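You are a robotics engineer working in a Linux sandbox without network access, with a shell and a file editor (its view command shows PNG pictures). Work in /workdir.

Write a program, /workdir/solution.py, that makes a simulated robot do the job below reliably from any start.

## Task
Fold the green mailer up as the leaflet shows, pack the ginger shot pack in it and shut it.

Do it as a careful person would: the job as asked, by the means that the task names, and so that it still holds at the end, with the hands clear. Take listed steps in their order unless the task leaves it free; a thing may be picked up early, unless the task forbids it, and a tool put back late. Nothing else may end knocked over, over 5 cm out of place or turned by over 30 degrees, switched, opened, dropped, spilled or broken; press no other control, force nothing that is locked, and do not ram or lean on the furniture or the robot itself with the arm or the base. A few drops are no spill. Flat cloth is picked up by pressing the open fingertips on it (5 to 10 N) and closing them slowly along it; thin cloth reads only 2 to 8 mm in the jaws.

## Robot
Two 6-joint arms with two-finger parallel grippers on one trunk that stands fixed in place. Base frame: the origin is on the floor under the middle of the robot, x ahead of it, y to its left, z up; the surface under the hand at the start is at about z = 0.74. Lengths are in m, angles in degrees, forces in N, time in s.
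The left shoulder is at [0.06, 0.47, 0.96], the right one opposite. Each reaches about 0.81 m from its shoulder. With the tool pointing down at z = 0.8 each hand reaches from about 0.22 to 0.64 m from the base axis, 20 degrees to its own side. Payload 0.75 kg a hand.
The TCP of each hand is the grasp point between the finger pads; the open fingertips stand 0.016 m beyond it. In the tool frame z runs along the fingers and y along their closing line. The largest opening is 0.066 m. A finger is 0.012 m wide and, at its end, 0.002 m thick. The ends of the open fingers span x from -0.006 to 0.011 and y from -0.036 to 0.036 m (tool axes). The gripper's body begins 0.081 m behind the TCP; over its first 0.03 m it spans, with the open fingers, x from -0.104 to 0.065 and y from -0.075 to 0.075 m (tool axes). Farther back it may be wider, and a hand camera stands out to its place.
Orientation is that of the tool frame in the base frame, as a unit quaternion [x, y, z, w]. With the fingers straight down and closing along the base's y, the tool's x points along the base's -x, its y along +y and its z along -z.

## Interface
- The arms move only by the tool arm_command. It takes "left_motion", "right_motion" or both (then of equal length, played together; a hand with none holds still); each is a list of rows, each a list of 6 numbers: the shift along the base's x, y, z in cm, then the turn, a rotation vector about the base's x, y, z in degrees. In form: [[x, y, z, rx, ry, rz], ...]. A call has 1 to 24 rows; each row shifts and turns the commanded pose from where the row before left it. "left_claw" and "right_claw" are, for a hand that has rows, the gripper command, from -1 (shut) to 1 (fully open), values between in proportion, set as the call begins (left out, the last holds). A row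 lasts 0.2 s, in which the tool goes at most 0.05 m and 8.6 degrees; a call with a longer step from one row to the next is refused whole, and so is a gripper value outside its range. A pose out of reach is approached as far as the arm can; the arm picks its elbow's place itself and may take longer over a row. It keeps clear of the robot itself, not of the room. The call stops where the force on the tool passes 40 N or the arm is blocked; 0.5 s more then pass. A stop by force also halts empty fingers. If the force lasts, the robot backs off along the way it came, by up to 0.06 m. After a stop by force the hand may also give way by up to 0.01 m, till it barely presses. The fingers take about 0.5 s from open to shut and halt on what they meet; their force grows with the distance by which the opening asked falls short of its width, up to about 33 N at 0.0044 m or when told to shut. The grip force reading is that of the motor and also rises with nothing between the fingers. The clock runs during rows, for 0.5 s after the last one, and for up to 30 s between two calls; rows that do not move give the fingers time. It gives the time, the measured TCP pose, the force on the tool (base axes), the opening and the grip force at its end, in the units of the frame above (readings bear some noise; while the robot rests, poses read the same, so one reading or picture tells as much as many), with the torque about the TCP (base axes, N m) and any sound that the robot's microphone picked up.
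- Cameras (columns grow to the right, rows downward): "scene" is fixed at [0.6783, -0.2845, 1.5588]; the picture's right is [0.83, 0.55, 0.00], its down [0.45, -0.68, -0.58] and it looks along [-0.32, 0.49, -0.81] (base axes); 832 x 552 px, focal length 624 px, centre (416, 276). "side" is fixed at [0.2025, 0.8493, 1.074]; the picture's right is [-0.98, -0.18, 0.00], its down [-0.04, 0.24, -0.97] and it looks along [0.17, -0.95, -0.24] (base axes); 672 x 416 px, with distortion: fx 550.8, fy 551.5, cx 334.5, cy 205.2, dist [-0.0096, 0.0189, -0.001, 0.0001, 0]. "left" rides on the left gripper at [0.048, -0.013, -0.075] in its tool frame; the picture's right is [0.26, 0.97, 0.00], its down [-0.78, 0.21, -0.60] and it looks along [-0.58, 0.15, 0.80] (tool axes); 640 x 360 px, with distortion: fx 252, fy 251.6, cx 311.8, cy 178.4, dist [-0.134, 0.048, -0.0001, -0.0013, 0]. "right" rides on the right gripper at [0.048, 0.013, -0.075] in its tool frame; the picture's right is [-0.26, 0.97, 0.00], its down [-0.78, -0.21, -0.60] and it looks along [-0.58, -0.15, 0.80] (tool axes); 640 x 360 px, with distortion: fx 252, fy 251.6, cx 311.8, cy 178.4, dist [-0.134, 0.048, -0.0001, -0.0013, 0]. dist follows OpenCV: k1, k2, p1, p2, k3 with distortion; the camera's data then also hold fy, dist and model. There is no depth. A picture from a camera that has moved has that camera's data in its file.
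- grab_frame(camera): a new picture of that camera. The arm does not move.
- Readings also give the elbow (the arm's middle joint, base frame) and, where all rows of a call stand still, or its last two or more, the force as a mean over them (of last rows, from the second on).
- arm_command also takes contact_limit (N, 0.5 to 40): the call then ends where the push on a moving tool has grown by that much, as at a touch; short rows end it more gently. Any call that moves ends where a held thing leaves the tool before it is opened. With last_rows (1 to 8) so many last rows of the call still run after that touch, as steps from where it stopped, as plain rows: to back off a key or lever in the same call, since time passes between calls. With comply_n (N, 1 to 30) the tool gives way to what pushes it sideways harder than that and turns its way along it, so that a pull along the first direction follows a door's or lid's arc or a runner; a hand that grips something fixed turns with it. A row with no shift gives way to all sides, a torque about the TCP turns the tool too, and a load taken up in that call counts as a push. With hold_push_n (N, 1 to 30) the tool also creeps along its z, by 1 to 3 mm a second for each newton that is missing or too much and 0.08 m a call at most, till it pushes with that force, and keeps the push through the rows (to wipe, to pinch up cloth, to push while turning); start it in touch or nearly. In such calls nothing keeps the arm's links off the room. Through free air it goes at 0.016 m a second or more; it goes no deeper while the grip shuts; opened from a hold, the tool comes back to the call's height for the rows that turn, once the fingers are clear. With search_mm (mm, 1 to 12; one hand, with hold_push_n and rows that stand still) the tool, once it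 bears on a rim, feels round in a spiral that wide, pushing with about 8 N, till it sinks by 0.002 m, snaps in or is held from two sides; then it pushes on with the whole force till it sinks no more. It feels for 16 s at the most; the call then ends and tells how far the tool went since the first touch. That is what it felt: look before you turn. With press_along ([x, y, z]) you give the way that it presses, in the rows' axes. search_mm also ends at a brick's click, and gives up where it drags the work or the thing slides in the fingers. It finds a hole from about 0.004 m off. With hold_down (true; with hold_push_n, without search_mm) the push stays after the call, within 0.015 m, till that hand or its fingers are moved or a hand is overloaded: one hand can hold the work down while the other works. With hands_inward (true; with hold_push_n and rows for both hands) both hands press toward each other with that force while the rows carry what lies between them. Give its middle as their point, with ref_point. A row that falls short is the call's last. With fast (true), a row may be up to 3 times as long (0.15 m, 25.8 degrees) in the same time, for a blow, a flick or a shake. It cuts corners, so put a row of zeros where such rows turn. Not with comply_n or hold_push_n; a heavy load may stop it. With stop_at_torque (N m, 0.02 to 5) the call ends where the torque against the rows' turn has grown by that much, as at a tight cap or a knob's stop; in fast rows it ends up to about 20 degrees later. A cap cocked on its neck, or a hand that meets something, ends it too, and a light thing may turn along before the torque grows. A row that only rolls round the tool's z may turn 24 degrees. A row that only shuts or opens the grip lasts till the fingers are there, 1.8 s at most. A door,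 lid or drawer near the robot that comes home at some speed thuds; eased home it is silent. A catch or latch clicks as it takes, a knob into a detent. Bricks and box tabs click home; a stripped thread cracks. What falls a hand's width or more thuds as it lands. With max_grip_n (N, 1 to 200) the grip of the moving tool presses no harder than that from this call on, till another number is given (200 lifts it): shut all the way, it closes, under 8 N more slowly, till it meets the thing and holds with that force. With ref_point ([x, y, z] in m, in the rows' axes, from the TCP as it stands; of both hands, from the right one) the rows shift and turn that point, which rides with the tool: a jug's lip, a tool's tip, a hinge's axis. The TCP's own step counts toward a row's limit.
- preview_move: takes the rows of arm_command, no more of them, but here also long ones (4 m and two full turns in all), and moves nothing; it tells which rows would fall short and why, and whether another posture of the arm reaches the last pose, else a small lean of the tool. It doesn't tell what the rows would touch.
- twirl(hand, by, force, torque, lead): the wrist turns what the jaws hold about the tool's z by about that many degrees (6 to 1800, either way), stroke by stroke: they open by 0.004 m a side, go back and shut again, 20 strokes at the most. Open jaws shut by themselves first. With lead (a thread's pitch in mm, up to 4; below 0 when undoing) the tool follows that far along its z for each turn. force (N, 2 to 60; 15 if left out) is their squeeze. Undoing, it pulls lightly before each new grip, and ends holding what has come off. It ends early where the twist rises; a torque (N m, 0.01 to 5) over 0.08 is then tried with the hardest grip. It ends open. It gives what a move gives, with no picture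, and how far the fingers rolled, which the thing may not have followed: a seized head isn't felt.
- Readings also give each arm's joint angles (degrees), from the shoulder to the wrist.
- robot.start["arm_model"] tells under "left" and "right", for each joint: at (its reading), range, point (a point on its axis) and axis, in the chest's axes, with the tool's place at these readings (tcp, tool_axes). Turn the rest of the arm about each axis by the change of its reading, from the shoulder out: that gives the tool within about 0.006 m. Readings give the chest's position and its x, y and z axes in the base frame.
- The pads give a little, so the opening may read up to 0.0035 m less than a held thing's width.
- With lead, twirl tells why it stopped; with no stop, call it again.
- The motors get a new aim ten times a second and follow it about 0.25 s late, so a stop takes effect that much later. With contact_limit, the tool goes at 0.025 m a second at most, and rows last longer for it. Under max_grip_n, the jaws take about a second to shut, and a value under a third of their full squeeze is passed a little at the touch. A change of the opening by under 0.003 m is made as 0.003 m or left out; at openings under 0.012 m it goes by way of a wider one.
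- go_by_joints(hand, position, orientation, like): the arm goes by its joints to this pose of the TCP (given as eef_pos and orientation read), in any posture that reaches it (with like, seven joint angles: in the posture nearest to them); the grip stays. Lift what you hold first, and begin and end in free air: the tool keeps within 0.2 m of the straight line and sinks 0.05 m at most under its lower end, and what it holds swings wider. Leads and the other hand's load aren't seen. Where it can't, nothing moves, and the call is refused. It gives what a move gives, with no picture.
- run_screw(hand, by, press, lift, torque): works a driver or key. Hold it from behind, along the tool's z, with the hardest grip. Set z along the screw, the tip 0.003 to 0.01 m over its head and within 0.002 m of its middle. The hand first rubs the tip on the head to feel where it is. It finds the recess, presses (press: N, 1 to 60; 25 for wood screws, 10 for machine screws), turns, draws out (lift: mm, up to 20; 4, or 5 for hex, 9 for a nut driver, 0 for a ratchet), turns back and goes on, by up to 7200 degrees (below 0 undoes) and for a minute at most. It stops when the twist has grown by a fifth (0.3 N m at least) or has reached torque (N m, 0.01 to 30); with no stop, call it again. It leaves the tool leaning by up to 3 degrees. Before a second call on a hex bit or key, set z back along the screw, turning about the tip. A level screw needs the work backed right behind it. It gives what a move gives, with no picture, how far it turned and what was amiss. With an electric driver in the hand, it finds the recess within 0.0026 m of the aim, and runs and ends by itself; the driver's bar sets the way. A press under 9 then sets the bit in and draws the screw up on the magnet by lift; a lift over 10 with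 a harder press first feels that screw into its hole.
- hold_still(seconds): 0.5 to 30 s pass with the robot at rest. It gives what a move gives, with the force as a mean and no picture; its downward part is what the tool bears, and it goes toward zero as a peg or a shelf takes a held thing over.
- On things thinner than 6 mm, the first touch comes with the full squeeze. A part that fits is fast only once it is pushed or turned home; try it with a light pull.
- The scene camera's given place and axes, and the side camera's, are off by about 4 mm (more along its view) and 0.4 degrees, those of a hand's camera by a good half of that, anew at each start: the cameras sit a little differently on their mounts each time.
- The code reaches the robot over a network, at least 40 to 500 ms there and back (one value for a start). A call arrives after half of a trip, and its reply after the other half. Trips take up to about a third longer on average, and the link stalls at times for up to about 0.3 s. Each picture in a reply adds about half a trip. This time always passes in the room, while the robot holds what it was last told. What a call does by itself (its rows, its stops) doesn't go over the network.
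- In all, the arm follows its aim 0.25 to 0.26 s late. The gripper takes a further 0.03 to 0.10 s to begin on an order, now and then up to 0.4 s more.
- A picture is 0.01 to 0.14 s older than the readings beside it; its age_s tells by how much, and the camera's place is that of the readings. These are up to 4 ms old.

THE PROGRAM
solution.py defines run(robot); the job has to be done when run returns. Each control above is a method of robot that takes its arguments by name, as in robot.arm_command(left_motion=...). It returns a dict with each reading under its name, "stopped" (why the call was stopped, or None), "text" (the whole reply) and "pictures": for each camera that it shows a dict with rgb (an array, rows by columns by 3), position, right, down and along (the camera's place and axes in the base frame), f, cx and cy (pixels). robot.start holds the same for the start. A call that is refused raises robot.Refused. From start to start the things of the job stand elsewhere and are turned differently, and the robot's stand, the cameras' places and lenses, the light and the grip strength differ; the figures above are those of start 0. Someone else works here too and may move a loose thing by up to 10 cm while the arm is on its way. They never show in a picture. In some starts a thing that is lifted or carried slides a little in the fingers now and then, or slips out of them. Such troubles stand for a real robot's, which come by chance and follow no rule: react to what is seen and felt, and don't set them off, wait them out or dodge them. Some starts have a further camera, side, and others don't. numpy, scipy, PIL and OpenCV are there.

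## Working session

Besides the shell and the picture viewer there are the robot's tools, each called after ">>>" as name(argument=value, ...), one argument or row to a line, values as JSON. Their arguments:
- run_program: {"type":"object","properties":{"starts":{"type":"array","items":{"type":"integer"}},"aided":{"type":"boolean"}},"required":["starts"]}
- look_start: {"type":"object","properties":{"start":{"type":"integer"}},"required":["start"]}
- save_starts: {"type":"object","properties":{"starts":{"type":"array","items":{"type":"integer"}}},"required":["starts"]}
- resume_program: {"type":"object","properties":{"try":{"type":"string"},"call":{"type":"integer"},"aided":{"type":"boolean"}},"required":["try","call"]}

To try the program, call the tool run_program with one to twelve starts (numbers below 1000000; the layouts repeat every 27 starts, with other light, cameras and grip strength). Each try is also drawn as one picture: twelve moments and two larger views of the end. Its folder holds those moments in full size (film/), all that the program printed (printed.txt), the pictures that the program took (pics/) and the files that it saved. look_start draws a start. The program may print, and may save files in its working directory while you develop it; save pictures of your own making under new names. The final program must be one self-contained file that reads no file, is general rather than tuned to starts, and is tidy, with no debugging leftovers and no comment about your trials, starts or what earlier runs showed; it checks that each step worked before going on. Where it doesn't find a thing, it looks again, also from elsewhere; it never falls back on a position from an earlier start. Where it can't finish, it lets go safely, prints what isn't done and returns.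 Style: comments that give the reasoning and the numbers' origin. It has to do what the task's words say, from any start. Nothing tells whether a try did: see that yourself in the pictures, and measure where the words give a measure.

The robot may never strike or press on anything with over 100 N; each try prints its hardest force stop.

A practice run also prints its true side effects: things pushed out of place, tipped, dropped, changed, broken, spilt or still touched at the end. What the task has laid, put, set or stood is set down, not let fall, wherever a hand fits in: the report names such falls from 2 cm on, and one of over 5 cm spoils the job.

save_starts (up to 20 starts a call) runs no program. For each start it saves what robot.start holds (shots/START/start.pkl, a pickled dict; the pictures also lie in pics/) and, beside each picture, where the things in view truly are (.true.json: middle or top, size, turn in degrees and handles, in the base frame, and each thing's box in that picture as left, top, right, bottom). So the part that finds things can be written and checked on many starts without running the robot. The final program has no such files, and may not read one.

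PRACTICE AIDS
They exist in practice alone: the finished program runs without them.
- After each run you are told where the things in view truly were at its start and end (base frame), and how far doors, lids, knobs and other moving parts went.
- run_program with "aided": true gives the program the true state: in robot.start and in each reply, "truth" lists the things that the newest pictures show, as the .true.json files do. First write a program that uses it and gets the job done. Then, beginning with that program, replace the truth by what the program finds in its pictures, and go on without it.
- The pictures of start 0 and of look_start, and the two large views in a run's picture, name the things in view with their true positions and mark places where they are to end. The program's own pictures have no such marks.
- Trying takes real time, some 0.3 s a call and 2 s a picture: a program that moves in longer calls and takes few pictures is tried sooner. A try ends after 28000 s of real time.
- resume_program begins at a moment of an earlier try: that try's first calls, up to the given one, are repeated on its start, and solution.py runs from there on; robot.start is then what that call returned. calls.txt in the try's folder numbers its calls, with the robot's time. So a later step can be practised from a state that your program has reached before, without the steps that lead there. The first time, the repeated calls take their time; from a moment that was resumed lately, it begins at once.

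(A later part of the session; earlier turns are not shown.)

```bash
cd /workdir; grep -v '^\.' runs/059_start26/log.txt | cut -c1-170 | tail -n +10
```

```text
  319 square_back:1371 r(86,169,106) e(1,-1,1) w0/23 | 1,1,1 back=81
  328 curl_side:1389 r(-4,130,67) e(2,1,2) w66/1 | 2,3,2 Rtop=48 Rinner=17
  330 curl_side:1394 r(-7,164,41) e(-1,-1,-1) w66/0 | 2,3,1 Rtop=24 Rinner=4
L 336 again:1490 416,53,1 err 0.1,-1.4,0.0 doubt 0.005 Lfe=85/85 Rbe=90/88 Rfe=88/87 Rtop=21/24
  337 enter:831 r(-12,205,135) e(1,1,-0) w66/0 | 0,-2,0
  341 raise_side:1416 r(2,107,28) e(2,2,-1) w66/1 | 0,-1,0 Router=13
  342 raise_side:1417 r(0,61,55) e(1,1,1) w66/0 | 1,-1,1 Rfe=90 Router=90
  344 raise_side:1420 r(-1,91,49) e(-1,0,0) w66/0 | 1,-1,1 Rfe=87 Router=51
L 350 again:1490 417,54,1 err -0.1,-2.3,0.0 doubt 0.006 Lfe=85/85 Rbe=90/88 Rfe=85/87 Router=53/51 Rtop=22/25
  353 roll_side:1438 r(-0,142,56) e(0,2,-2) w24/0 | -0,-2,0 Router=53
  354 roll_side:1439 r(-0,90,63) e(-1,-4,1) w24/0 | 0,-3,0 Rfe=90 Router=90 Rtop=33
  355 roll_side:1440 r(-0,81,52) e(-1,-1,2) w24/0 | -0,-3,0 Rtop=61 Rinner=18
  356 roll_side:1451 r(-0,81,47) e(0,-1,6) w25/3 | -0,-2,0 Rfe=92 Rtop=71 Rinner=21
  357 roll_side:1451 r(0,82,33) e(1,1,1) w24/1 | 0,-2,0 Rfe=89 Router=88 Rtop=82 Rinner=57
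  358 roll_side:1451 r(1,79,26) e(2,-1,2) w25/2 | 0,-2,0 back=83 Rbe=94 Router=90 Rinner=64
  359 roll_side:1451 r(3,79,14) e(3,0,5) w26/2 | 0,-2,0 Rbe=91 Rtop=88 Rinner=69
  STOP 360 latch_side:1456 stopped in row 5 (right hand): the held thing left the tool; the commanded pose is now the measured one
  361 latch_side:1456 l(-52,43,16) e(2,2,0) w2/30 | 2,-1,1 Rtop=72 Rinner=107
  362 latch_side:1456 r(4,86,7) e(4,4,-2) w11/2 | 2,-1,1
  362 latch_side:1456 r(4,86,7) e(4,4,-2) w11/2 | 2,-1,1
  363 latch_side:1461 r(-0,87,7) e(-0,2,-5) w10/1 | 1,-2,0 Rtop=75 Rinner=104
L 372 again:1490 418,54,1 err -0.2,-2.2,0.2 doubt 0.006 Lfe=85/85 Rbe=91/90 Rfe=85/90 Router=88/90 Rtop=60/76 Rinner=85/103
  HEARD 377 click, click
  377 press_side:1476 r(-2,84,50) e(-2,-0,-2) w0/22 | -0,-3,0 back=88 Rtop=86 Rinner=94
  378 press_side:1478 r(-1,82,77) e(-1,-3,2) w0/23 | -2,-5,-1
L 386 attempt:1671 416,50,-0 err -0.1,-1.6,-0.0 doubt 0.003 Lfe=86/85
== 6 call 386 clock 825 real 256
  387 enter:831 r(-9,204,137) e(1,-1,2) w40/0 | -0,-2,-0
L 391 pinch_front:1297 415,50,-0 err 1.0,-1.0,0.0 doubt 0.003 Lfe=86/85
L 402 bring:1657 354,6,-0 err 0.5,-1.0,-0.0 doubt 0.004 Lbe=88/86 Lfe=87/85
L 407 pinch_front:1297 354,6,-0 err 0.7,-0.6,0.1 doubt 0.003 Lbe=88/86 Lfe=87/85
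L 413 fold_side:1495 354,5,0 err 0.1,-0.5,0.0 doubt 0.003 Lbe=88/86 Lfe=88/85
  420 curl_side:1389 l(-8,130,62) e(-2,1,-2) w66/0 | 1,-2,-1 Louter=25 Ltop=11 Linner=10
  422 curl_side:1394 l(-6,164,41) e(0,-0,-1) w66/0 | 1,-2,-0 Louter=10 Ltop=1 Linner=1
L 428 again:1490 354,4,-0 err 0.2,-1.2,0.1 doubt 0.002 Lbe=89/86 Lfe=88/85 Ltop=5/1
  433 raise_side:1416 l(-1,102,30) e(-1,-3,1) w66/0 | 1,-2,-1 Louter=22 Ltop=5 Linner=4
  434 raise_side:1417 l(-2,60,55) e(-1,-1,1) w66/0 | 1,-3,-1 Lbe=89 Lfe=89 Louter=87 Ltop=1 Linner=1
  436 raise_side:1420 l(-1,91,50) e(-1,0,1) w66/0 | 1,-3,-1 Lbe=86 Lfe=86 Louter=50
L 442 again:1490 355,1,-1 err -0.1,0.4,0.0 doubt 0.007 Lbe=89/86 Lfe=88/86 Louter=51/50 Ltop=5/1
  443 enter:831 l(-14,205,133) e(-1,-0,-2) w24/0 | -0,0,0
  445 roll_side:1438 l(-0,140,60) e(0,-0,2) w24/0 | -0,0,-0 Louter=67
  446 roll_side:1439 l(-1,93,63) e(-2,-2,1) w24/0 | -0,0,0 Lbe=90 Lfe=90 Louter=91 Ltop=17 Linner=10
  447 roll_side:1440 l(-1,82,52) e(-2,-1,2) w24/0 | -0,0,0 Ltop=62
  448 roll_side:1451 l(-1,80,43) e(-1,-1,2) w25/1 | -0,0,0 Ltop=91
  449 roll_side:1451 l(-2,79,36) e(-1,-2,4) w25/1 | -0,0,0 Ltop=100 Linner=24
  450 roll_side:1451 l(-3,79,24) e(-2,-2,0) w24/1 | -0,0,-0 Louter=88 Linner=51
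  451 roll_side:1451 l(-2,77,12) e(-2,-2,3) w27/0 | -0,0,-0 Ltop=92 Linner=65
  STOP 452 latch_side:1456 stopped in row 5 (left hand): the held thing left the tool; the commanded pose is now the measured one
  HEARD 453 click, click
  453 latch_side:1456 r(-52,42,16) e(2,2,-0) w2/29 | 2,-1,-1 Ltop=80 Linner=99
  455 latch_side:1461 l(-3,86,9) e(-3,1,-3) w10/0 | -0,1,1
  456 latch_side:1462 l(-2,86,3) e(-2,1,-2) w10/0 | -0,1,1 Ltop=83
  458 latch_side:1464 l(-3,89,8) e(-3,4,-4) w30/0 | -0,1,1 Linner=96
L 464 again:1490 355,1,-0 err -0.2,1.8,0.0 doubt 0.004 Lfe=88/89 Louter=88/89 Ltop=60/83 Linner=85/96
  469 press_side:1476 l(-3,84,51) e(-3,0,-1) w0/23 | -0,2,-0 Ltop=90 Linner=89
L 478 attempt:1671 354,4,0 err 0.4,0.6,-0.0 doubt 0.015 Ltop=88/91 Linner=91/88 Router=92/89
== 7 call 478 clock 1018 real 517
PACK 538,-208,-84 err 0.3,2.3,-1.0
PACK 538,-208,-84 err 0.3,2.3,-1.0
  479 enter:831 r(-11,204,135) e(0,-1,0) w66/0 | 0,1,-0
TOOK 537,-208,-83 err -0.4,2.2,-0.3 w 53.4 lean 0
  488 put_pack_in:1534 r(3,-2,34) e(3,-2,4) w53/9 | 2,2,0
L 495 attempt:1671 354,6,0 err 0.4,-0.3,-0.1 doubt 0.072 Ltop=88/91 Linner=91/88
PACK 360,-0,-90 err -0.7,-4.2,-1.0
== 8 call 495 clock 1054 real 553
  496 enter:831 r(-10,204,136) e(0,-1,1) w33/0 | 0,-0,-0
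L 500 hold_tuck:1545 354,7,0 err 0.4,-1.4,-0.1 doubt 0.080 Ltop=88/91 Linner=91/88
L 507 hold_tuck:1552 355,7,0 err 0.2,-1.0,-0.3 doubt 0.041 Ltop=88/91 Linner=91/88
  508 enter:831 l(-11,205,136) e(-2,-0,1) w36/0 | 0,-1,-0 back=90
  511 squeeze_wing:1569 l(43,69,118) e(-2,-2,-0) w36/1 | 0,-1,-0 Lwing=107
  512 squeeze_wing:1572 l(47,50,117) e(-0,-0,-1) w27/0 | 0,-1,-0 Lwing=147
  513 squeeze_wing:1573 l(50,48,117) e(-4,-2,-1) w6/29 | -0,-1,-0 Lwing=172
  515 release_wing:1578 l(54,50,116) e(1,-0,-1) w50/0 | -0,-2,-0 Lwing=140
  516 release_wing:1579 l(55,125,123) e(1,0,-0) w50/0 | -0,-2,-0 Lwing=102
L 524 attempt:1671 355,7,0 err -0.1,-1.6,-0.2 doubt 0.071 Louter=92/89 Ltop=88/91 Linner=91/88 Lwing=100/102
== 9 call 524 clock 1110 real 639
L 529 hold_tuck:1545 355,5,0 err 0.1,0.2,0.0 doubt 0.052 Ltop=88/91 Linner=91/88 Lwing=99/102
L 536 hold_tuck:1552 357,7,-0 err 0.3,-2.2,-0.2 doubt 0.065 Ltop=88/91 Linner=91/88
  537 enter:831 r(-9,204,138) e(0,-1,3) w36/0 | 0,-2,-0
  540 squeeze_wing:1569 r(44,70,120) e(-1,-1,2) w36/0 | 0,-2,-0 Rwing=115
  541 squeeze_wing:1572 r(47,49,117) e(0,-1,-1) w27/1 | 0,-2,-0 Rwing=152
  542 squeeze_wing:1573 r(50,48,117) e(-4,-2,-1) w6/29 | 0,-2,-0 Rwing=172
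  548 shut_lid:1606 l(47,-30,144) e(2,1,2) w33/0 | 4,-2,-2 tuck=111
  549 release_wing:1578 r(54,50,115) e(0,-0,-3) w40/0 | 4,-2,-2 Rwing=148
  550 release_wing:1579 r(56,124,124) e(2,-1,1) w40/0 | 5,-2,-2 Rwing=103
L 553 shut_lid:1610 360,7,-2 err 1.0,-1.7,0.1 doubt 0.004 tuck=112/112 Ltop=88/91 Linner=91/88 Rwing=59/103
  554 shut_lid:1614 r(85,65,27) e(0,0,-3) w0/22 | 1,-2,0
  555 shut_lid:1615 r(60,46,21) e(1,0,2) w0/22 | 1,-2,0 tuck=114
  557 shut_lid:1622 l(-26,-33,65) e(3,-3,5) w34/3 | 4,-3,0 lid=69
  558 shut_lid:1626 l(-33,-31,69) e(4,-1,3) w34/1 | 2,-2,-3 lid=72 tuck=102
  559 shut_lid:1628 l(-50,-32,63) e(4,-2,2) w46/1 | -9,-4,-7 lid=77 tuck=100
  560 shut_lid:1628 l(-52,-32,54) e(3,-2,2) w46/1 | -9,-4,-7 lid=85 tuck=94
  561 shut_lid:1628 l(-53,-30,47) e(2,0,-1) w46/1 | -10,-3,-7 lid=91 tuck=88
  563 shut_lid:1630 l(-50,-33,122) e(3,-3,2) w46/0 | -11,-2,-8
L 569 attempt:1671 350,8,-9 err -0.5,-1.6,-0.2 doubt 0.062 front=92/89 lid=89/91 tuck=91/88 Louter=94/89 Ltop=88/91 Linner=91/88 Rwing=59/103
== end call 569 clock 1203 real 782
== end call 569 clock 1203 real 782
```

```bash
cd /workdir && ls && wc -l src/* && cat src/p1_geometry.py
```

```text
calib.pkl
pics
runs
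shots
solution.py
src
start0
tools
view
  198 src/p1_geometry.py
  190 src/p2_arm.py
  302 src/p3_vision.py
  179 src/p4_worker.py
  236 src/p5_setup.py
  528 src/p6_folds.py
   68 src/p7_job.py
 1701 total
"""Fold a roll-end mailer from its flat blank, put the ginger shot pack in it and shut it.

Lengths are in mm, angles in degrees (joint angles in radians), forces in N.

The mailer is modelled as 17 stiff panels on creases, and that model is fitted to the outline
of the green card in the pictures. The flat blank first serves as a calibration target, since
the fingertips lie up to 2 cm from where the motors read them. Then one hand holds the card
down while the other folds it, in the leaflet's order. Every fold is looked at afterwards and
is made again if it did not take.

Folds are written in the mailer's frame: X towards the lid, Y to its left, z up from the table.
They are written for the left hand and mirrored for the right, so Y points to the hand's side.
"""
from collections import namedtuple

import cv2
import numpy as np
from numpy.linalg import norm
from scipy.ndimage import map_coordinates
from scipy.optimize import least_squares
from scipy.spatial import cKDTree

LEFT, RIGHT = "left", "right"
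SIDE = {LEFT: 1, RIGHT: -1}
OTHER = {LEFT: RIGHT, RIGHT: LEFT}
TABLE = 740.0
UP = np.array([0.0, 0.0, 1.0])
DOWN = np.diag([-1.0, 1.0, -1.0])
rad, deg = np.radians, np.degrees


class Trouble(Exception):
    """A step cannot be finished as planned."""


class OutOfReach(Trouble):
    """No posture of the arm reaches a pose."""


# ---------------------------------------------------------------- rotations

def vec(*values):
    return np.array(values, float)


def expm(rotation_vector):
    return cv2.Rodrigues(np.asarray(rotation_vector, float))[0]


def logm(R):
    v = vec(R[2, 1] - R[1, 2], R[0, 2] - R[2, 0], R[1, 0] - R[0, 1]) / 2
    cosine = (np.trace(R) - 1) / 2
    if cosine < -0.99:
        return cv2.Rodrigues(R)[0][:, 0]
    return v * np.arctan2(norm(v), cosine) / max(norm(v), 1e-12)


def from_quaternion(q):
    v = np.asarray(q[:3], float)
    return expm(v / max(norm(v), 1e-12) * 2 * np.arctan2(norm(v), q[3]))


def nearest_rotation(M):
    u, _, v = np.linalg.svd(M)
    return u @ v


def yaw(angle):
    return expm(UP * rad(angle))


def heading(angle):
    return vec(np.cos(rad(angle)), np.sin(rad(angle)), 0)


def wrap(angle, period=360):
    return (angle + period / 2) % period - period / 2


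def tool(lean_x, lean_y, x_heading):
    """Fingers down, the wrist leaning towards +X and +Y, the tool's x along the heading."""
    return expm(rad([-lean_y, lean_x, 0])) @ yaw(x_heading - 180) @ DOWN


def lookup(key, table):
    """Interpolate the other columns of a table by its first."""
    columns = np.array(table, float).T
    return [np.interp(key, columns[0], column) for column in columns[1:]]


# ---------------------------------------------------------------- the mailer

Panel = namedtuple("Panel", "parent pivot axis outline")
CARD = 2.9          # thickness; the creases lie in the middle of it
WALL_X = 52.5       # the creases of the front and back walls
PACK_SIZE = vec(125, 54, 36)


def blank_panels():
    """The blank as measured in close pictures. The base's 'crease' is its turn on the table."""
    def symmetric(half):
        return half + [(x, -y) for x, y in half[::-1]]

    panels = {
        "base": Panel(None, (0, 0), UP, symmetric([(52.5, 88.2), (-52.5, 88.2)])),
        "front": Panel("base", (-52.5, 0), vec(0, 1, 0), symmetric(
            [(-52.5, 85), (-100.3, 85), (-100.3, 10.5), (-92.8, 7.5), (-89.8, 0.5)])),
        "back": Panel("base", (52.5, 0), vec(0, -1, 0), symmetric([(100.6, 85), (52.5, 85)])),
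        "lid": Panel("back", (100.6, 0), vec(0, -1, 0), symmetric([(202.3, 77.2), (100.6, 77.2)])),
        "tuck": Panel("lid", (202.3, 0), vec(0, -1, 0), symmetric(
            [(244.2, 52), (242.7, 60), (238.3, 66.5), (232, 70.8), (224, 72.4), (202.3, 72.4)])),
    }
    ear = [(98, 85), (96, 108.5), (81.7, 132.6), (59, 132.6), (56, 129), (56, 85)]
    for hand, side in SIDE.items():
        for name, parent, crease, outline in (
                ("back ear", "back", 85, ear),
                ("front ear", "front", 85, [(-x, y) for x, y in ear[::-1]]),
                ("outer", "base", 88.2, [(53.5, 88.2), (53.5, 136.2), (-53.5, 136.2), (-53.5, 88.2)]),
                ("top", hand + " outer", 136.2, [(50.3, 136.2), (49.8, 143.1), (-49.8, 143.1), (-50.3, 136.2)]),
                ("inner", hand + " top", 143.1, [(49.8, 143.1), (46.3, 187.7), (-46.3, 187.7), (-49.8, 143.1)]),
                ("wing", "lid", 77.2, [(194.7, 77.2), (180.9, 115.4), (146, 115.4), (125.4, 104),
                                       (112.7, 94.6), (105.2, 84.5), (102, 77.2)])):
            outline = [(x, y * side) for x, y in outline[::side]]
            panels[f"{hand} {name}"] = Panel(parent, (0, crease * side), vec(side, 0, 0), outline)
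    return panels


def rim(outline, spacing):
    """Points along an anticlockwise outline, corners included, and its direction at each."""
    corners = np.c_[outline, np.full(len(outline), CARD / 2)]
    points, directions = [], []
    for a, b in zip(corners, np.roll(corners, -1, 0)):
        count = int(norm(b - a) / spacing) + 1
        points += list(np.linspace(a, b, count, endpoint=False))
        directions += [(b - a) / norm(b - a)] * count
    return np.array(points), np.array(directions)


def ancestors(name):
    return [name] + ancestors(PANELS[name].parent) if name else []


PANELS = blank_panels()
INDEX = {name: i for i, name in enumerate(PANELS)}
PIVOTS = np.array([(*panel.pivot, CARD / 2) for panel in PANELS.values()])
AXES = np.array([panel.axis for panel in PANELS.values()])
MOVED_BY = np.array([[crease in ancestors(name) for crease in PANELS] for name in PANELS])
RIMS = [rim(panel.outline, 3) for panel in PANELS.values()]
OWNER = np.concatenate([[i] * len(points) for i, (points, _) in enumerate(RIMS)])


class Mailer:
    """The mailer's place and folds: state holds x, y and one angle for each panel."""

    def __init__(self, state=None):
        self.state = np.zeros(2 + len(PANELS)) if state is None else np.array(state, float)

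    def __getitem__(self, name):
        return self.state[2 + INDEX[name]]

    def __setitem__(self, name, angle):
        self.state[2 + INDEX[name]] = angle

    @property
    def pose(self):
        return self.state[:3].copy()

    @property
    def centre(self):
        return vec(*self.state[:2], TABLE)

    @property
    def axes(self):
        return yaw(self["base"])

    def at(self, pose):
        return Mailer([*pose, *self.state[3:]])

    def frames(self):
        R, t = np.empty((len(PANELS), 3, 3)), np.empty((len(PANELS), 3))
        for i, panel in enumerate(PANELS.values()):
            j = INDEX.get(panel.parent)
            R0, t0 = (np.eye(3), self.centre) if j is None else (R[j], t[j])
            turn = expm(panel.axis * rad(self.state[2 + i]))
            R[i], t[i] = R0 @ turn, t0 + R0 @ (PIVOTS[i] - turn @ PIVOTS[i])
        return R, t

    def faces(self, eye):
        """For each panel, the rim of the face that is turned to the eye."""
        return [points @ R.T + t + R[:, 2] * np.sign(R[:, 2] @ (eye - t)) * CARD / 2
                for (points, _), R, t in zip(RIMS, *self.frames())]

    def points(self):
        """Points spread over all panels."""
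        return np.vstack([face.mean(0) + (face[::4] - face.mean(0)) * scale
                          for face in self.faces(self.centre + UP * 500) for scale in (0.95, 0.55)])
```

```bash
cd /workdir && cat src/p2_arm.py src/p4_worker.py
```

```text
# ---------------------------------------------------------------- the arms

# The gripper in tool axes: the middle of the shut fingertips' end, and how fast a finger
# thickens behind it (24 degrees).
TIP = vec(3, 0, 16)
TAPER = 0.44
FULL = 66


def tip_corners(opening=0, finger=0):
    """The corners of the fingertips' ends: of both fingers, or of the one on the +y or -y side."""
    half = opening / 2
    ys = (finger * half, finger * (half + 2.5)) if finger else (-half - 2.5, half + 2.5)
    return np.array([[x, y, 16] for x in (-1.5, 7.5) for y in ys])


def leading(R, direction, corners):
    """The corner, or the middle of the corners, that leads in a direction."""
    ahead = corners @ R.T @ direction
    return corners[ahead > ahead.max() - 0.3].mean(0)


class Arm:
    """An arm's kinematics, where its hand truly is, and what to command to get it there.

    Two errors are kept apart. The hand is not where the motors read it: calibration holds
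    offsets of the joints, of the camera on its mount and of the arm's base. And the readings
    trail the command by sag and friction: a Kalman filter learns that from every free move.
    """

    JOINTS = [0, 1, 3, 4, 5, 6]                       # the third of the seven readings is fixed
    STIFFNESS = vec(160, 290, 290, 90, 140, 40) * 1e3   # N mm per radian, measured by pressing
    GEAR_LOSS = vec(0.2, 0.65, 0.25, 0.2, 0.2, 0.2)     # friction as a share of a joint's load
    MASSES = vec(0, 0.8, 0.35, 0.4, 0.15, 0.65)
    BASE_PIVOT = vec(350, 0, 800)
    # How large calibration's parts may be: joints, mount (shift, turn), base (shift, turn).
    SPREAD = np.repeat([0.05, 0.05, 3, 0.005, 10, 0.02], 3)

    def __init__(self, start, hand):
        model = start["arm_model"][hand]
        chest, axes = np.array(start["chest position"]), np.array(start["chest axes"]).T
        self.hand = hand
        self.q0 = rad(np.array(model["at"])[self.JOINTS])
        self.limits = rad(np.array(model["range"])[self.JOINTS])
        self.points = (np.array(model["point"])[self.JOINTS] @ axes.T + chest) * 1000
        self.axes = np.array(model["axis"])[self.JOINTS] @ axes.T
        self.axes /= norm(self.axes, axis=1)[:, None]
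        self.p0 = (axes @ model["tcp"] + chest) * 1000
        self.R0 = nearest_rotation(axes @ np.array(model["tool_axes"]).T)
        self.calibration = np.zeros(18)
        # Filter state: where the robot's commanded pose lies from our running sum of the rows (6),
        # and for each joint its sag per N m, its friction band and a slowly drifting rest.
        self.x = np.r_[np.zeros(6), rad([0, .2, .1, .9, .6, .6]), rad([.12, .27, .2, .12, .2, .2]), np.zeros(6)]
        self.P = np.diag(np.r_[np.zeros(6), rad([.001, .05, .15, .5, .5, .5]),
                               rad([.03, .15, .1, .05, .08, .08]), rad([.05] * 6)] ** 2)
        self.read(start)
        self.restart()

    def chain(self, q):
        """The TCP's position and axes, and a point on each joint's axis with that axis."""
        R, t = np.eye(3), np.zeros(3)
        points, axes = np.empty((6, 3)), np.empty((6, 3))
        for i in range(6):
            points[i], axes[i] = R @ self.points[i] + t, R @ self.axes[i]
            R = R @ expm(self.axes[i] * (q[i] - self.q0[i]))
            t = points[i] - R @ self.points[i]
        return R @ self.p0 + t, R @ self.R0, points, axes

    def fk(self, q):
        return self.chain(q)[:2]

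    def jacobian(self, q):
        p, R, points, axes = self.chain(q)
        return p, R, np.vstack([np.cross(axes, p - points).T, axes.T])

    def true(self, q, calibration=None):
        c = self.calibration if calibration is None else calibration
        p, R = self.fk(q + c[:6])
        base = expm(c[15:])
        return base @ (p - self.BASE_PIVOT) + self.BASE_PIVOT + c[12:15], base @ R

    def camera(self, q, position, axes, calibration=None):
        """Where the hand's camera truly is, from where the robot gives it."""
        c = self.calibration if calibration is None else calibration
        (p0, R0), (p, R) = self.fk(q), self.true(q, c)
        return p + R @ (R0.T @ (position - p0) + c[6:9]), R @ expm(c[9:12]) @ R0.T @ axes

    def fingers(self):
        """The corners of each finger as the motors read it, from three sections traced in its camera."""
        p, R = self.fk(self.q)
        corners = np.array([(x, y, z) for z, xs, thick in ((17, (-3, 9), 4), (-38, (-25, 23), 29), (-56, (-45, 16), 34))
                            for x in xs for y in (self.opening / 2 - 1.5, self.opening / 2 + thick)])
        return [corners * (1, side, 1) @ R.T + p for side in (-1, 1)]

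    def solve(self, p, R, seed):
        """The readings, near the seed, at which the hand truly has this pose."""
        c = self.calibration
        base = expm(c[15:])
        p, R = base.T @ (p - c[12:15] - self.BASE_PIVOT) + self.BASE_PIVOT, base.T @ R
        q, weight = seed + c[:6], np.repeat([1, 300], 3)
        for _ in range(30):
            p1, R1, J = self.jacobian(q)
            error, J = np.r_[p - p1, logm(R @ R1.T)] * weight, J * weight[:, None]
            if np.abs(error).max() < 0.01:
                break
            step = np.linalg.solve(J.T @ J + 10 * np.eye(6), J.T @ error)
            q = q + step * min(1, 0.4 / np.abs(step).max())
        if np.abs(error).max() > 1:
            raise OutOfReach(f"the {self.hand} arm does not reach {p.round()}")
        return q - c[:6]

    def check(self, q):
        if (q < self.limits[:, 0] + 0.04).any() or (q > self.limits[:, 1] - 0.04).any():
            raise OutOfReach(f"the {self.hand} arm would run into a joint's stop")
        return q

    def stretch(self, q):
        points = self.chain(q)[2]
        return norm(points[4] - points[1])

    def posture(self, p, R):
        """The usual posture for a pose, whatever the arm's is now; the roll is put into its range."""
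        turn = np.arctan2(*(p - self.points[0])[1::-1]) - np.arctan2(*(self.p0 - self.points[0])[1::-1])
        q = self.q0 + np.r_[turn * self.axes[0, 2], np.zeros(5)]
        R0 = self.true(q)[1]
        lean = np.cross(R0[:, 2], R[:, 2])
        lean *= np.arctan2(norm(lean), R0[:, 2] @ R[:, 2]) / max(norm(lean), 1e-9)
        q = self.solve(p, expm(lean) @ R0, q)
        q[5] += logm(R @ self.true(q)[1].T) @ self.chain(q)[3][5]
        q = self.solve(p, R, q)
        q[5] = wrap(q[5], 2 * np.pi)
        return self.check(q)

    def read(self, reply):
        """Joint readings come in tenths of a degree, so the TCP's finer reading is merged in."""
        q = rad(np.array(reply[self.hand + "_joint angles"])[self.JOINTS])
        p, R, J = self.jacobian(q)
        weight = np.repeat([10, 1000], 3)
        error = np.r_[np.array(reply[self.hand + "_eef_pos"]) * 1000 - p,
                      logm(from_quaternion(reply[self.hand + "_orientation"]) @ R.T)] * weight
        J = J * weight[:, None]
        self.q = q + np.linalg.solve(J.T @ J + np.eye(6) * 1500 ** 2, J.T @ error)
        self.opening = reply[self.hand + "_width"] * 1000

    def gravity(self, q):
        """The weight's torque on each joint in N m, from rough masses."""
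        p, R, points, axes = self.chain(q)
        centres = np.array([points[0], *(points[1:5] + points[2:]) / 2, p + R @ vec(-10, 0, -110)])
        moment = (np.cumsum((self.MASSES[:, None] * centres)[::-1], 0)[::-1]
                  - np.cumsum(self.MASSES[::-1])[::-1, None] * points)
        return -0.0098 * (moment[:, 1] * axes[:, 0] - moment[:, 0] * axes[:, 1])

    def band(self, q, push=0):
        """How far each joint stays behind its command by friction."""
        return self.x[12:18] + self.GEAR_LOSS * np.abs(self.gravity(q) * 1000 / self.STIFFNESS - push)

    def restart(self):
        """Take the readings as the goal: at the start, and after the robot has stopped a call."""
        self.goal, self.force, self.command = self.q.copy(), np.zeros(3), self.fk(self.q)
        self.sense = np.zeros(6)
        _, R, J = self.jacobian(self.q)
        J[3:] = R.T @ J[3:]
        self.x[:6] = -J @ (self.x[6:12] * self.gravity(self.q) + self.x[18:])
        self.P[:6] = self.P[:, :6] = 0
        self.P[:6, :6] = J @ np.diag(self.band(self.q) ** 2) @ J.T + np.diag(np.repeat([3, 0.01], 3) ** 2)

    def row(self, q, force):
        """The row that takes the arm on to q, where it is to push with this force.

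        The joints are springs, so a force is asked for by aiming beyond the pose.
        """
        self.sense = np.clip(self.sense + (q - self.goal) / rad(0.12), -1, 1)
        self.goal, self.force = q, force
        push = self.jacobian(q)[2][:3].T @ force / self.STIFFNESS
        p, R = self.fk(q - self.x[6:12] * self.gravity(q) - self.x[18:] + self.sense * self.band(q, push) + push)
        (p0, R0), self.command = self.command, (p - self.x[:3], R @ expm(-self.x[3:6]))
        return np.r_[(self.command[0] - p0) / 10, deg(logm(self.command[1] @ R0.T))]

    def learn(self, travel):
        """Update the filter with where a move through free air has ended."""
        _, R, J = self.jacobian(self.goal)
        J[3:] = R.T @ J[3:]
        H = np.hstack([np.linalg.inv(J), np.diag(self.gravity(self.goal)), -np.diag(self.sense), np.eye(6)])
        self.P[18:, 18:] += np.eye(6) * (rad(0.03) ** 2 + min(travel, 0.6) * rad(0.25) ** 2)
        noise = np.diag((rad(0.05) + self.band(self.goal) * (2.06 - 2 * np.abs(self.sense))) ** 2)
        gain = self.P @ H.T @ np.linalg.inv(H @ self.P @ H.T + noise)
        self.x = self.x + gain @ (self.q - self.goal)
        self.P = self.P - gain @ H @ self.P


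# ---------------------------------------------------------------- moving and looking

Pose = namedtuple("Pose", "p R force")      # of a TCP in the base frame, with the force it exerts
NO_FORCE = np.zeros(3)


class Slipped(Trouble):
    """What the hand carried has left the fingers."""


class Worker:
    """Moves the hands relative to the mailer and keeps track of it."""

    REACH = 590     # shoulder to wrist; the links add up to 606

    def __init__(self, robot):
        self.robot = robot
        self.arms = {hand: Arm(robot.start, hand) for hand in SIDE}
        self.calibration = Calibration(self.arms)
        self.mailer = Mailer().at((340, 40, 0))
        self.spread = np.full(len(PANELS) - 1, 0.3)     # how well each crease's angle is known
        self.views, self.clicks = [], 0

    def call(self, name, **arguments):
        reply = getattr(self.robot, name)(**arguments)
        if name != "grab_frame":
            self.clicks += str(reply.get("heard", "")).count("click")
            for arm in self.arms.values():
                arm.read(reply)
        return reply

    def wait(self, seconds):
        self.call("hold_still", seconds=seconds)

    def at(self, hand, point, R, ref=TIP, force=NO_FORCE, frame=None):
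        """The pose that puts the tool's point ref at a point of the mailer's (mirrored) frame."""
        frame = frame or self.mailer
        mirror = np.diag([1.0, SIDE[hand], 1.0])
        axes = frame.axes @ mirror
        return Pose(frame.centre + axes @ (np.asarray(point, float) - R @ ref), axes @ R @ mirror, axes @ force)

    def where(self, hand, ref=TIP):
        """Where the tool's point ref has truly got to, in the mailer's (mirrored) frame."""
        mirror = np.diag([1.0, SIDE[hand], 1.0])
        p, R = self.arms[hand].true(self.arms[hand].q)
        return mirror @ self.mailer.axes.T @ (p + R @ mirror @ ref - self.mailer.centre)

    def now(self, hand, shift=NO_FORCE, force=NO_FORCE):
        """The pose last aimed for, shifted and with another force."""
        p, R = self.arms[hand].true(self.arms[hand].goal)
        axes = self.mailer.axes @ np.diag([1.0, SIDE[hand], 1.0])
        return Pose(p + axes @ shift, R, axes @ force)

    def reaches(self, hand, poses, spare=22):
        """Whether the arm gets to these poses with neither its elbow nor its wrist straight."""
        arm = self.arms[hand]
        try:
            postures = [arm.posture(p, R) for p, R, _ in poses]
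        except OutOfReach:
            return False
        return all(arm.stretch(q) < self.REACH - spare and q[4] > rad(16) for q in postures)

    def move(self, hand, *poses, **options):
        self.move_together({hand: poses}, **options)

    def move_together(self, paths, step=15, turn=5, **options):
        """Straight lines through the poses, in rows of at most step mm, turn degrees and 4 N."""
        last = {hand: Pose(*self.arms[hand].true(self.arms[hand].goal), self.arms[hand].force) for hand in paths}
        joints = {hand: [(self.arms[hand].goal, None)] for hand in paths}
        for targets in zip(*paths.values()):
            changes = [(b.p - a.p, logm(b.R @ a.R.T), b.force - a.force) for a, b in zip(last.values(), targets)]
            count = max(int(np.ceil(max(norm(p) / step, deg(norm(r)) / turn, norm(f) / 4, 0.5))) for p, r, f in changes)
            for hand, (p, r, f) in zip(paths, changes):
                arm, a = self.arms[hand], last[hand]
                for t in np.arange(1, count + 1) / count:
                    q = arm.check(arm.solve(a.p + p * t, expm(r * t) @ a.R, joints[hand][-1][0]))
                    joints[hand].append((q, a.force + f * t))
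            last = dict(zip(paths, targets))
        self.play({hand: path[1:] for hand, path in joints.items()}, **options)

    def swing(self, poses, **options):
        """Go joint by joint through free air: the way to roll a wrist the long way round."""
        goals = {hand: self.arms[hand].posture(pose.p, pose.R) for hand, pose in poses.items()}
        count = 1 + int(max((deg(np.abs(q - self.arms[hand].goal)) / [3, 3, 4, 7, 7, 8]).max()
                            for hand, q in goals.items()))
        self.play({hand: [(q, NO_FORCE) for q in np.linspace(self.arms[hand].goal, goal, count + 1)[1:]]
                   for hand, goal in goals.items()}, **options)

    def play(self, paths, opening=None, still=1, touching=False, carrying=False, **options):
        """Send joint paths as rows. Only moves that end touching nothing teach the arms' filters."""
        begun = {hand: self.arms[hand].goal for hand in paths}
        steps = list(zip(*paths.values()))
        rows = []
        for step in steps + steps[-1:] * still:
            row = np.array([self.arms[hand].row(*target) for hand, target in zip(paths, step)])
            parts = 1 + int(max(norm(row[:, :3], axis=1).max() / 4.9, norm(row[:, 3:], axis=1).max() / 8.5))
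            rows += [row / parts] * parts
        if opening is not None:
            options.update({hand + "_claw": opening / FULL * 2 - 1 for hand in paths})
        for chunk in np.array_split(np.round(rows, 5), -(-len(rows) // 24)):
            motions = {hand + "_motion": chunk[:, i].tolist() for i, hand in enumerate(paths)}
            stopped = self.call("arm_command", **motions, **options)["stopped"]
            if stopped:
                # A stop takes the push out of both arms, also of the one that holds the work.
                holding = {hand: (arm.goal, arm.force) for hand, arm in self.arms.items() if hand not in paths}
                for arm in self.arms.values():
                    arm.restart()
                if "left the tool" not in stopped:
                    raise Trouble(stopped)
                if carrying:
                    raise Slipped(stopped)
                # Card that was only leaning on both fingers has come free: go on from here.
                for hand, (q, force) in holding.items():
                    self.play({hand: [(q, force * share) for share in (0.3, 0.65, 1)]}, touching=True)
                nearest = np.argmin([sum(norm(q - self.arms[hand].q) for hand, (q, _) in zip(paths, step))
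                                     for step in steps])
                return self.play({hand: path[nearest:] for hand, path in paths.items()}, None, still, True)
        for hand in paths:
            arm = self.arms[hand]
            # The arm gives about 1.5 mm for each newton, so this is noticed well before a force stop.
            if norm(arm.true(arm.q)[0] - arm.true(arm.goal)[0]) > 15:
                raise Trouble(f"the {hand} hand has not got to where it was sent")
            if not touching and not arm.force.any():
                arm.learn(np.abs(arm.goal - begun[hand]).max())

    def grip(self, hand, opening, still=3, **options):
        """Set the fingers and give them time, letting go of any push."""
        self.move(hand, self.now(hand), opening=opening, still=still, touching=True, **options)

    def lean(self, hand, force):
        self.move(hand, self.now(hand, force=vec(*force)), touching=True)

    def post(self, hand, R=None):
        """Where a hand waits beside the mailer: clear of every fold, its camera on the work."""
        p, watching, _ = self.at(hand, (-10, 205, 135), tool(0, 18, 90), frame=self.mailer.at((*self.mailer.pose[:2], 0)))
        R = watching if R is None else R
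        return Pose(p + (watching - R) @ TIP, R, NO_FORCE)

    def enter(self, hand, *poses, opening=None):
        """From its post: turn the hand there, then go in."""
        self.swing({hand: self.post(hand, poses[0].R)}, opening=opening)
        self.move(hand, *poses, step=28, turn=7)

    def leave(self, *hands):
        self.move_together({hand: [self.post(hand, self.now(hand).R)] for hand in hands}, step=28)
        self.swing({hand: self.post(hand) for hand in hands}, opening=FULL)

    def picture(self, name):
        picture = self.call("grab_frame", camera=name)["pictures"][name]
        arm = self.arms.get(name)
        view = View(name, picture, arm.q, arm.fingers()) if arm else View(name, picture)
        view.position, view.axes = self.calibration.camera(view)
        view.slack = Calibration.SLOP * (2 if name in SIDE and self.arms[name].force.any() else 0.7)
        return view

    def expect(self, name, angle, spread):
        self.mailer[name], self.spread[INDEX[name] - 1] = angle, spread

    def look(self, cameras=(LEFT, RIGHT, "scene"), shift=4):
        """Fit the mailer to new pictures; it is expected within about shift mm of where it was."""
        self.views = views = [self.picture(name) for name in cameras]
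        placed = [(view.position, view.axes) for view in views]
        best = None
        for extent in ((2 * shift, 2 * shift, 0), (130, 130, 45)):
            for view, place in zip(views, placed):
                view.position, view.axes = place
            guess = find_mailer(views, self.mailer, extent) if extent[0] > 8 else self.mailer
            start = sweep_creases(views, guess, self.spread)
            mailer, covariance = fit(views, guess, np.r_[shift, shift, shift / 2, self.spread], start)
            if best is None or doubt(views, mailer) < best[0] * 0.6:
                best = doubt(views, mailer), mailer, np.sqrt(np.diag(covariance))
            if best[0] < 0.025:
                break
        if best[0] > 0.12:
            raise Trouble("the mailer is not seen as it should be")
        self.mailer = best[1]
        self.spread = np.minimum(self.spread, np.maximum(best[2][3:len(self.mailer.state)] * 2, 1.5))
```

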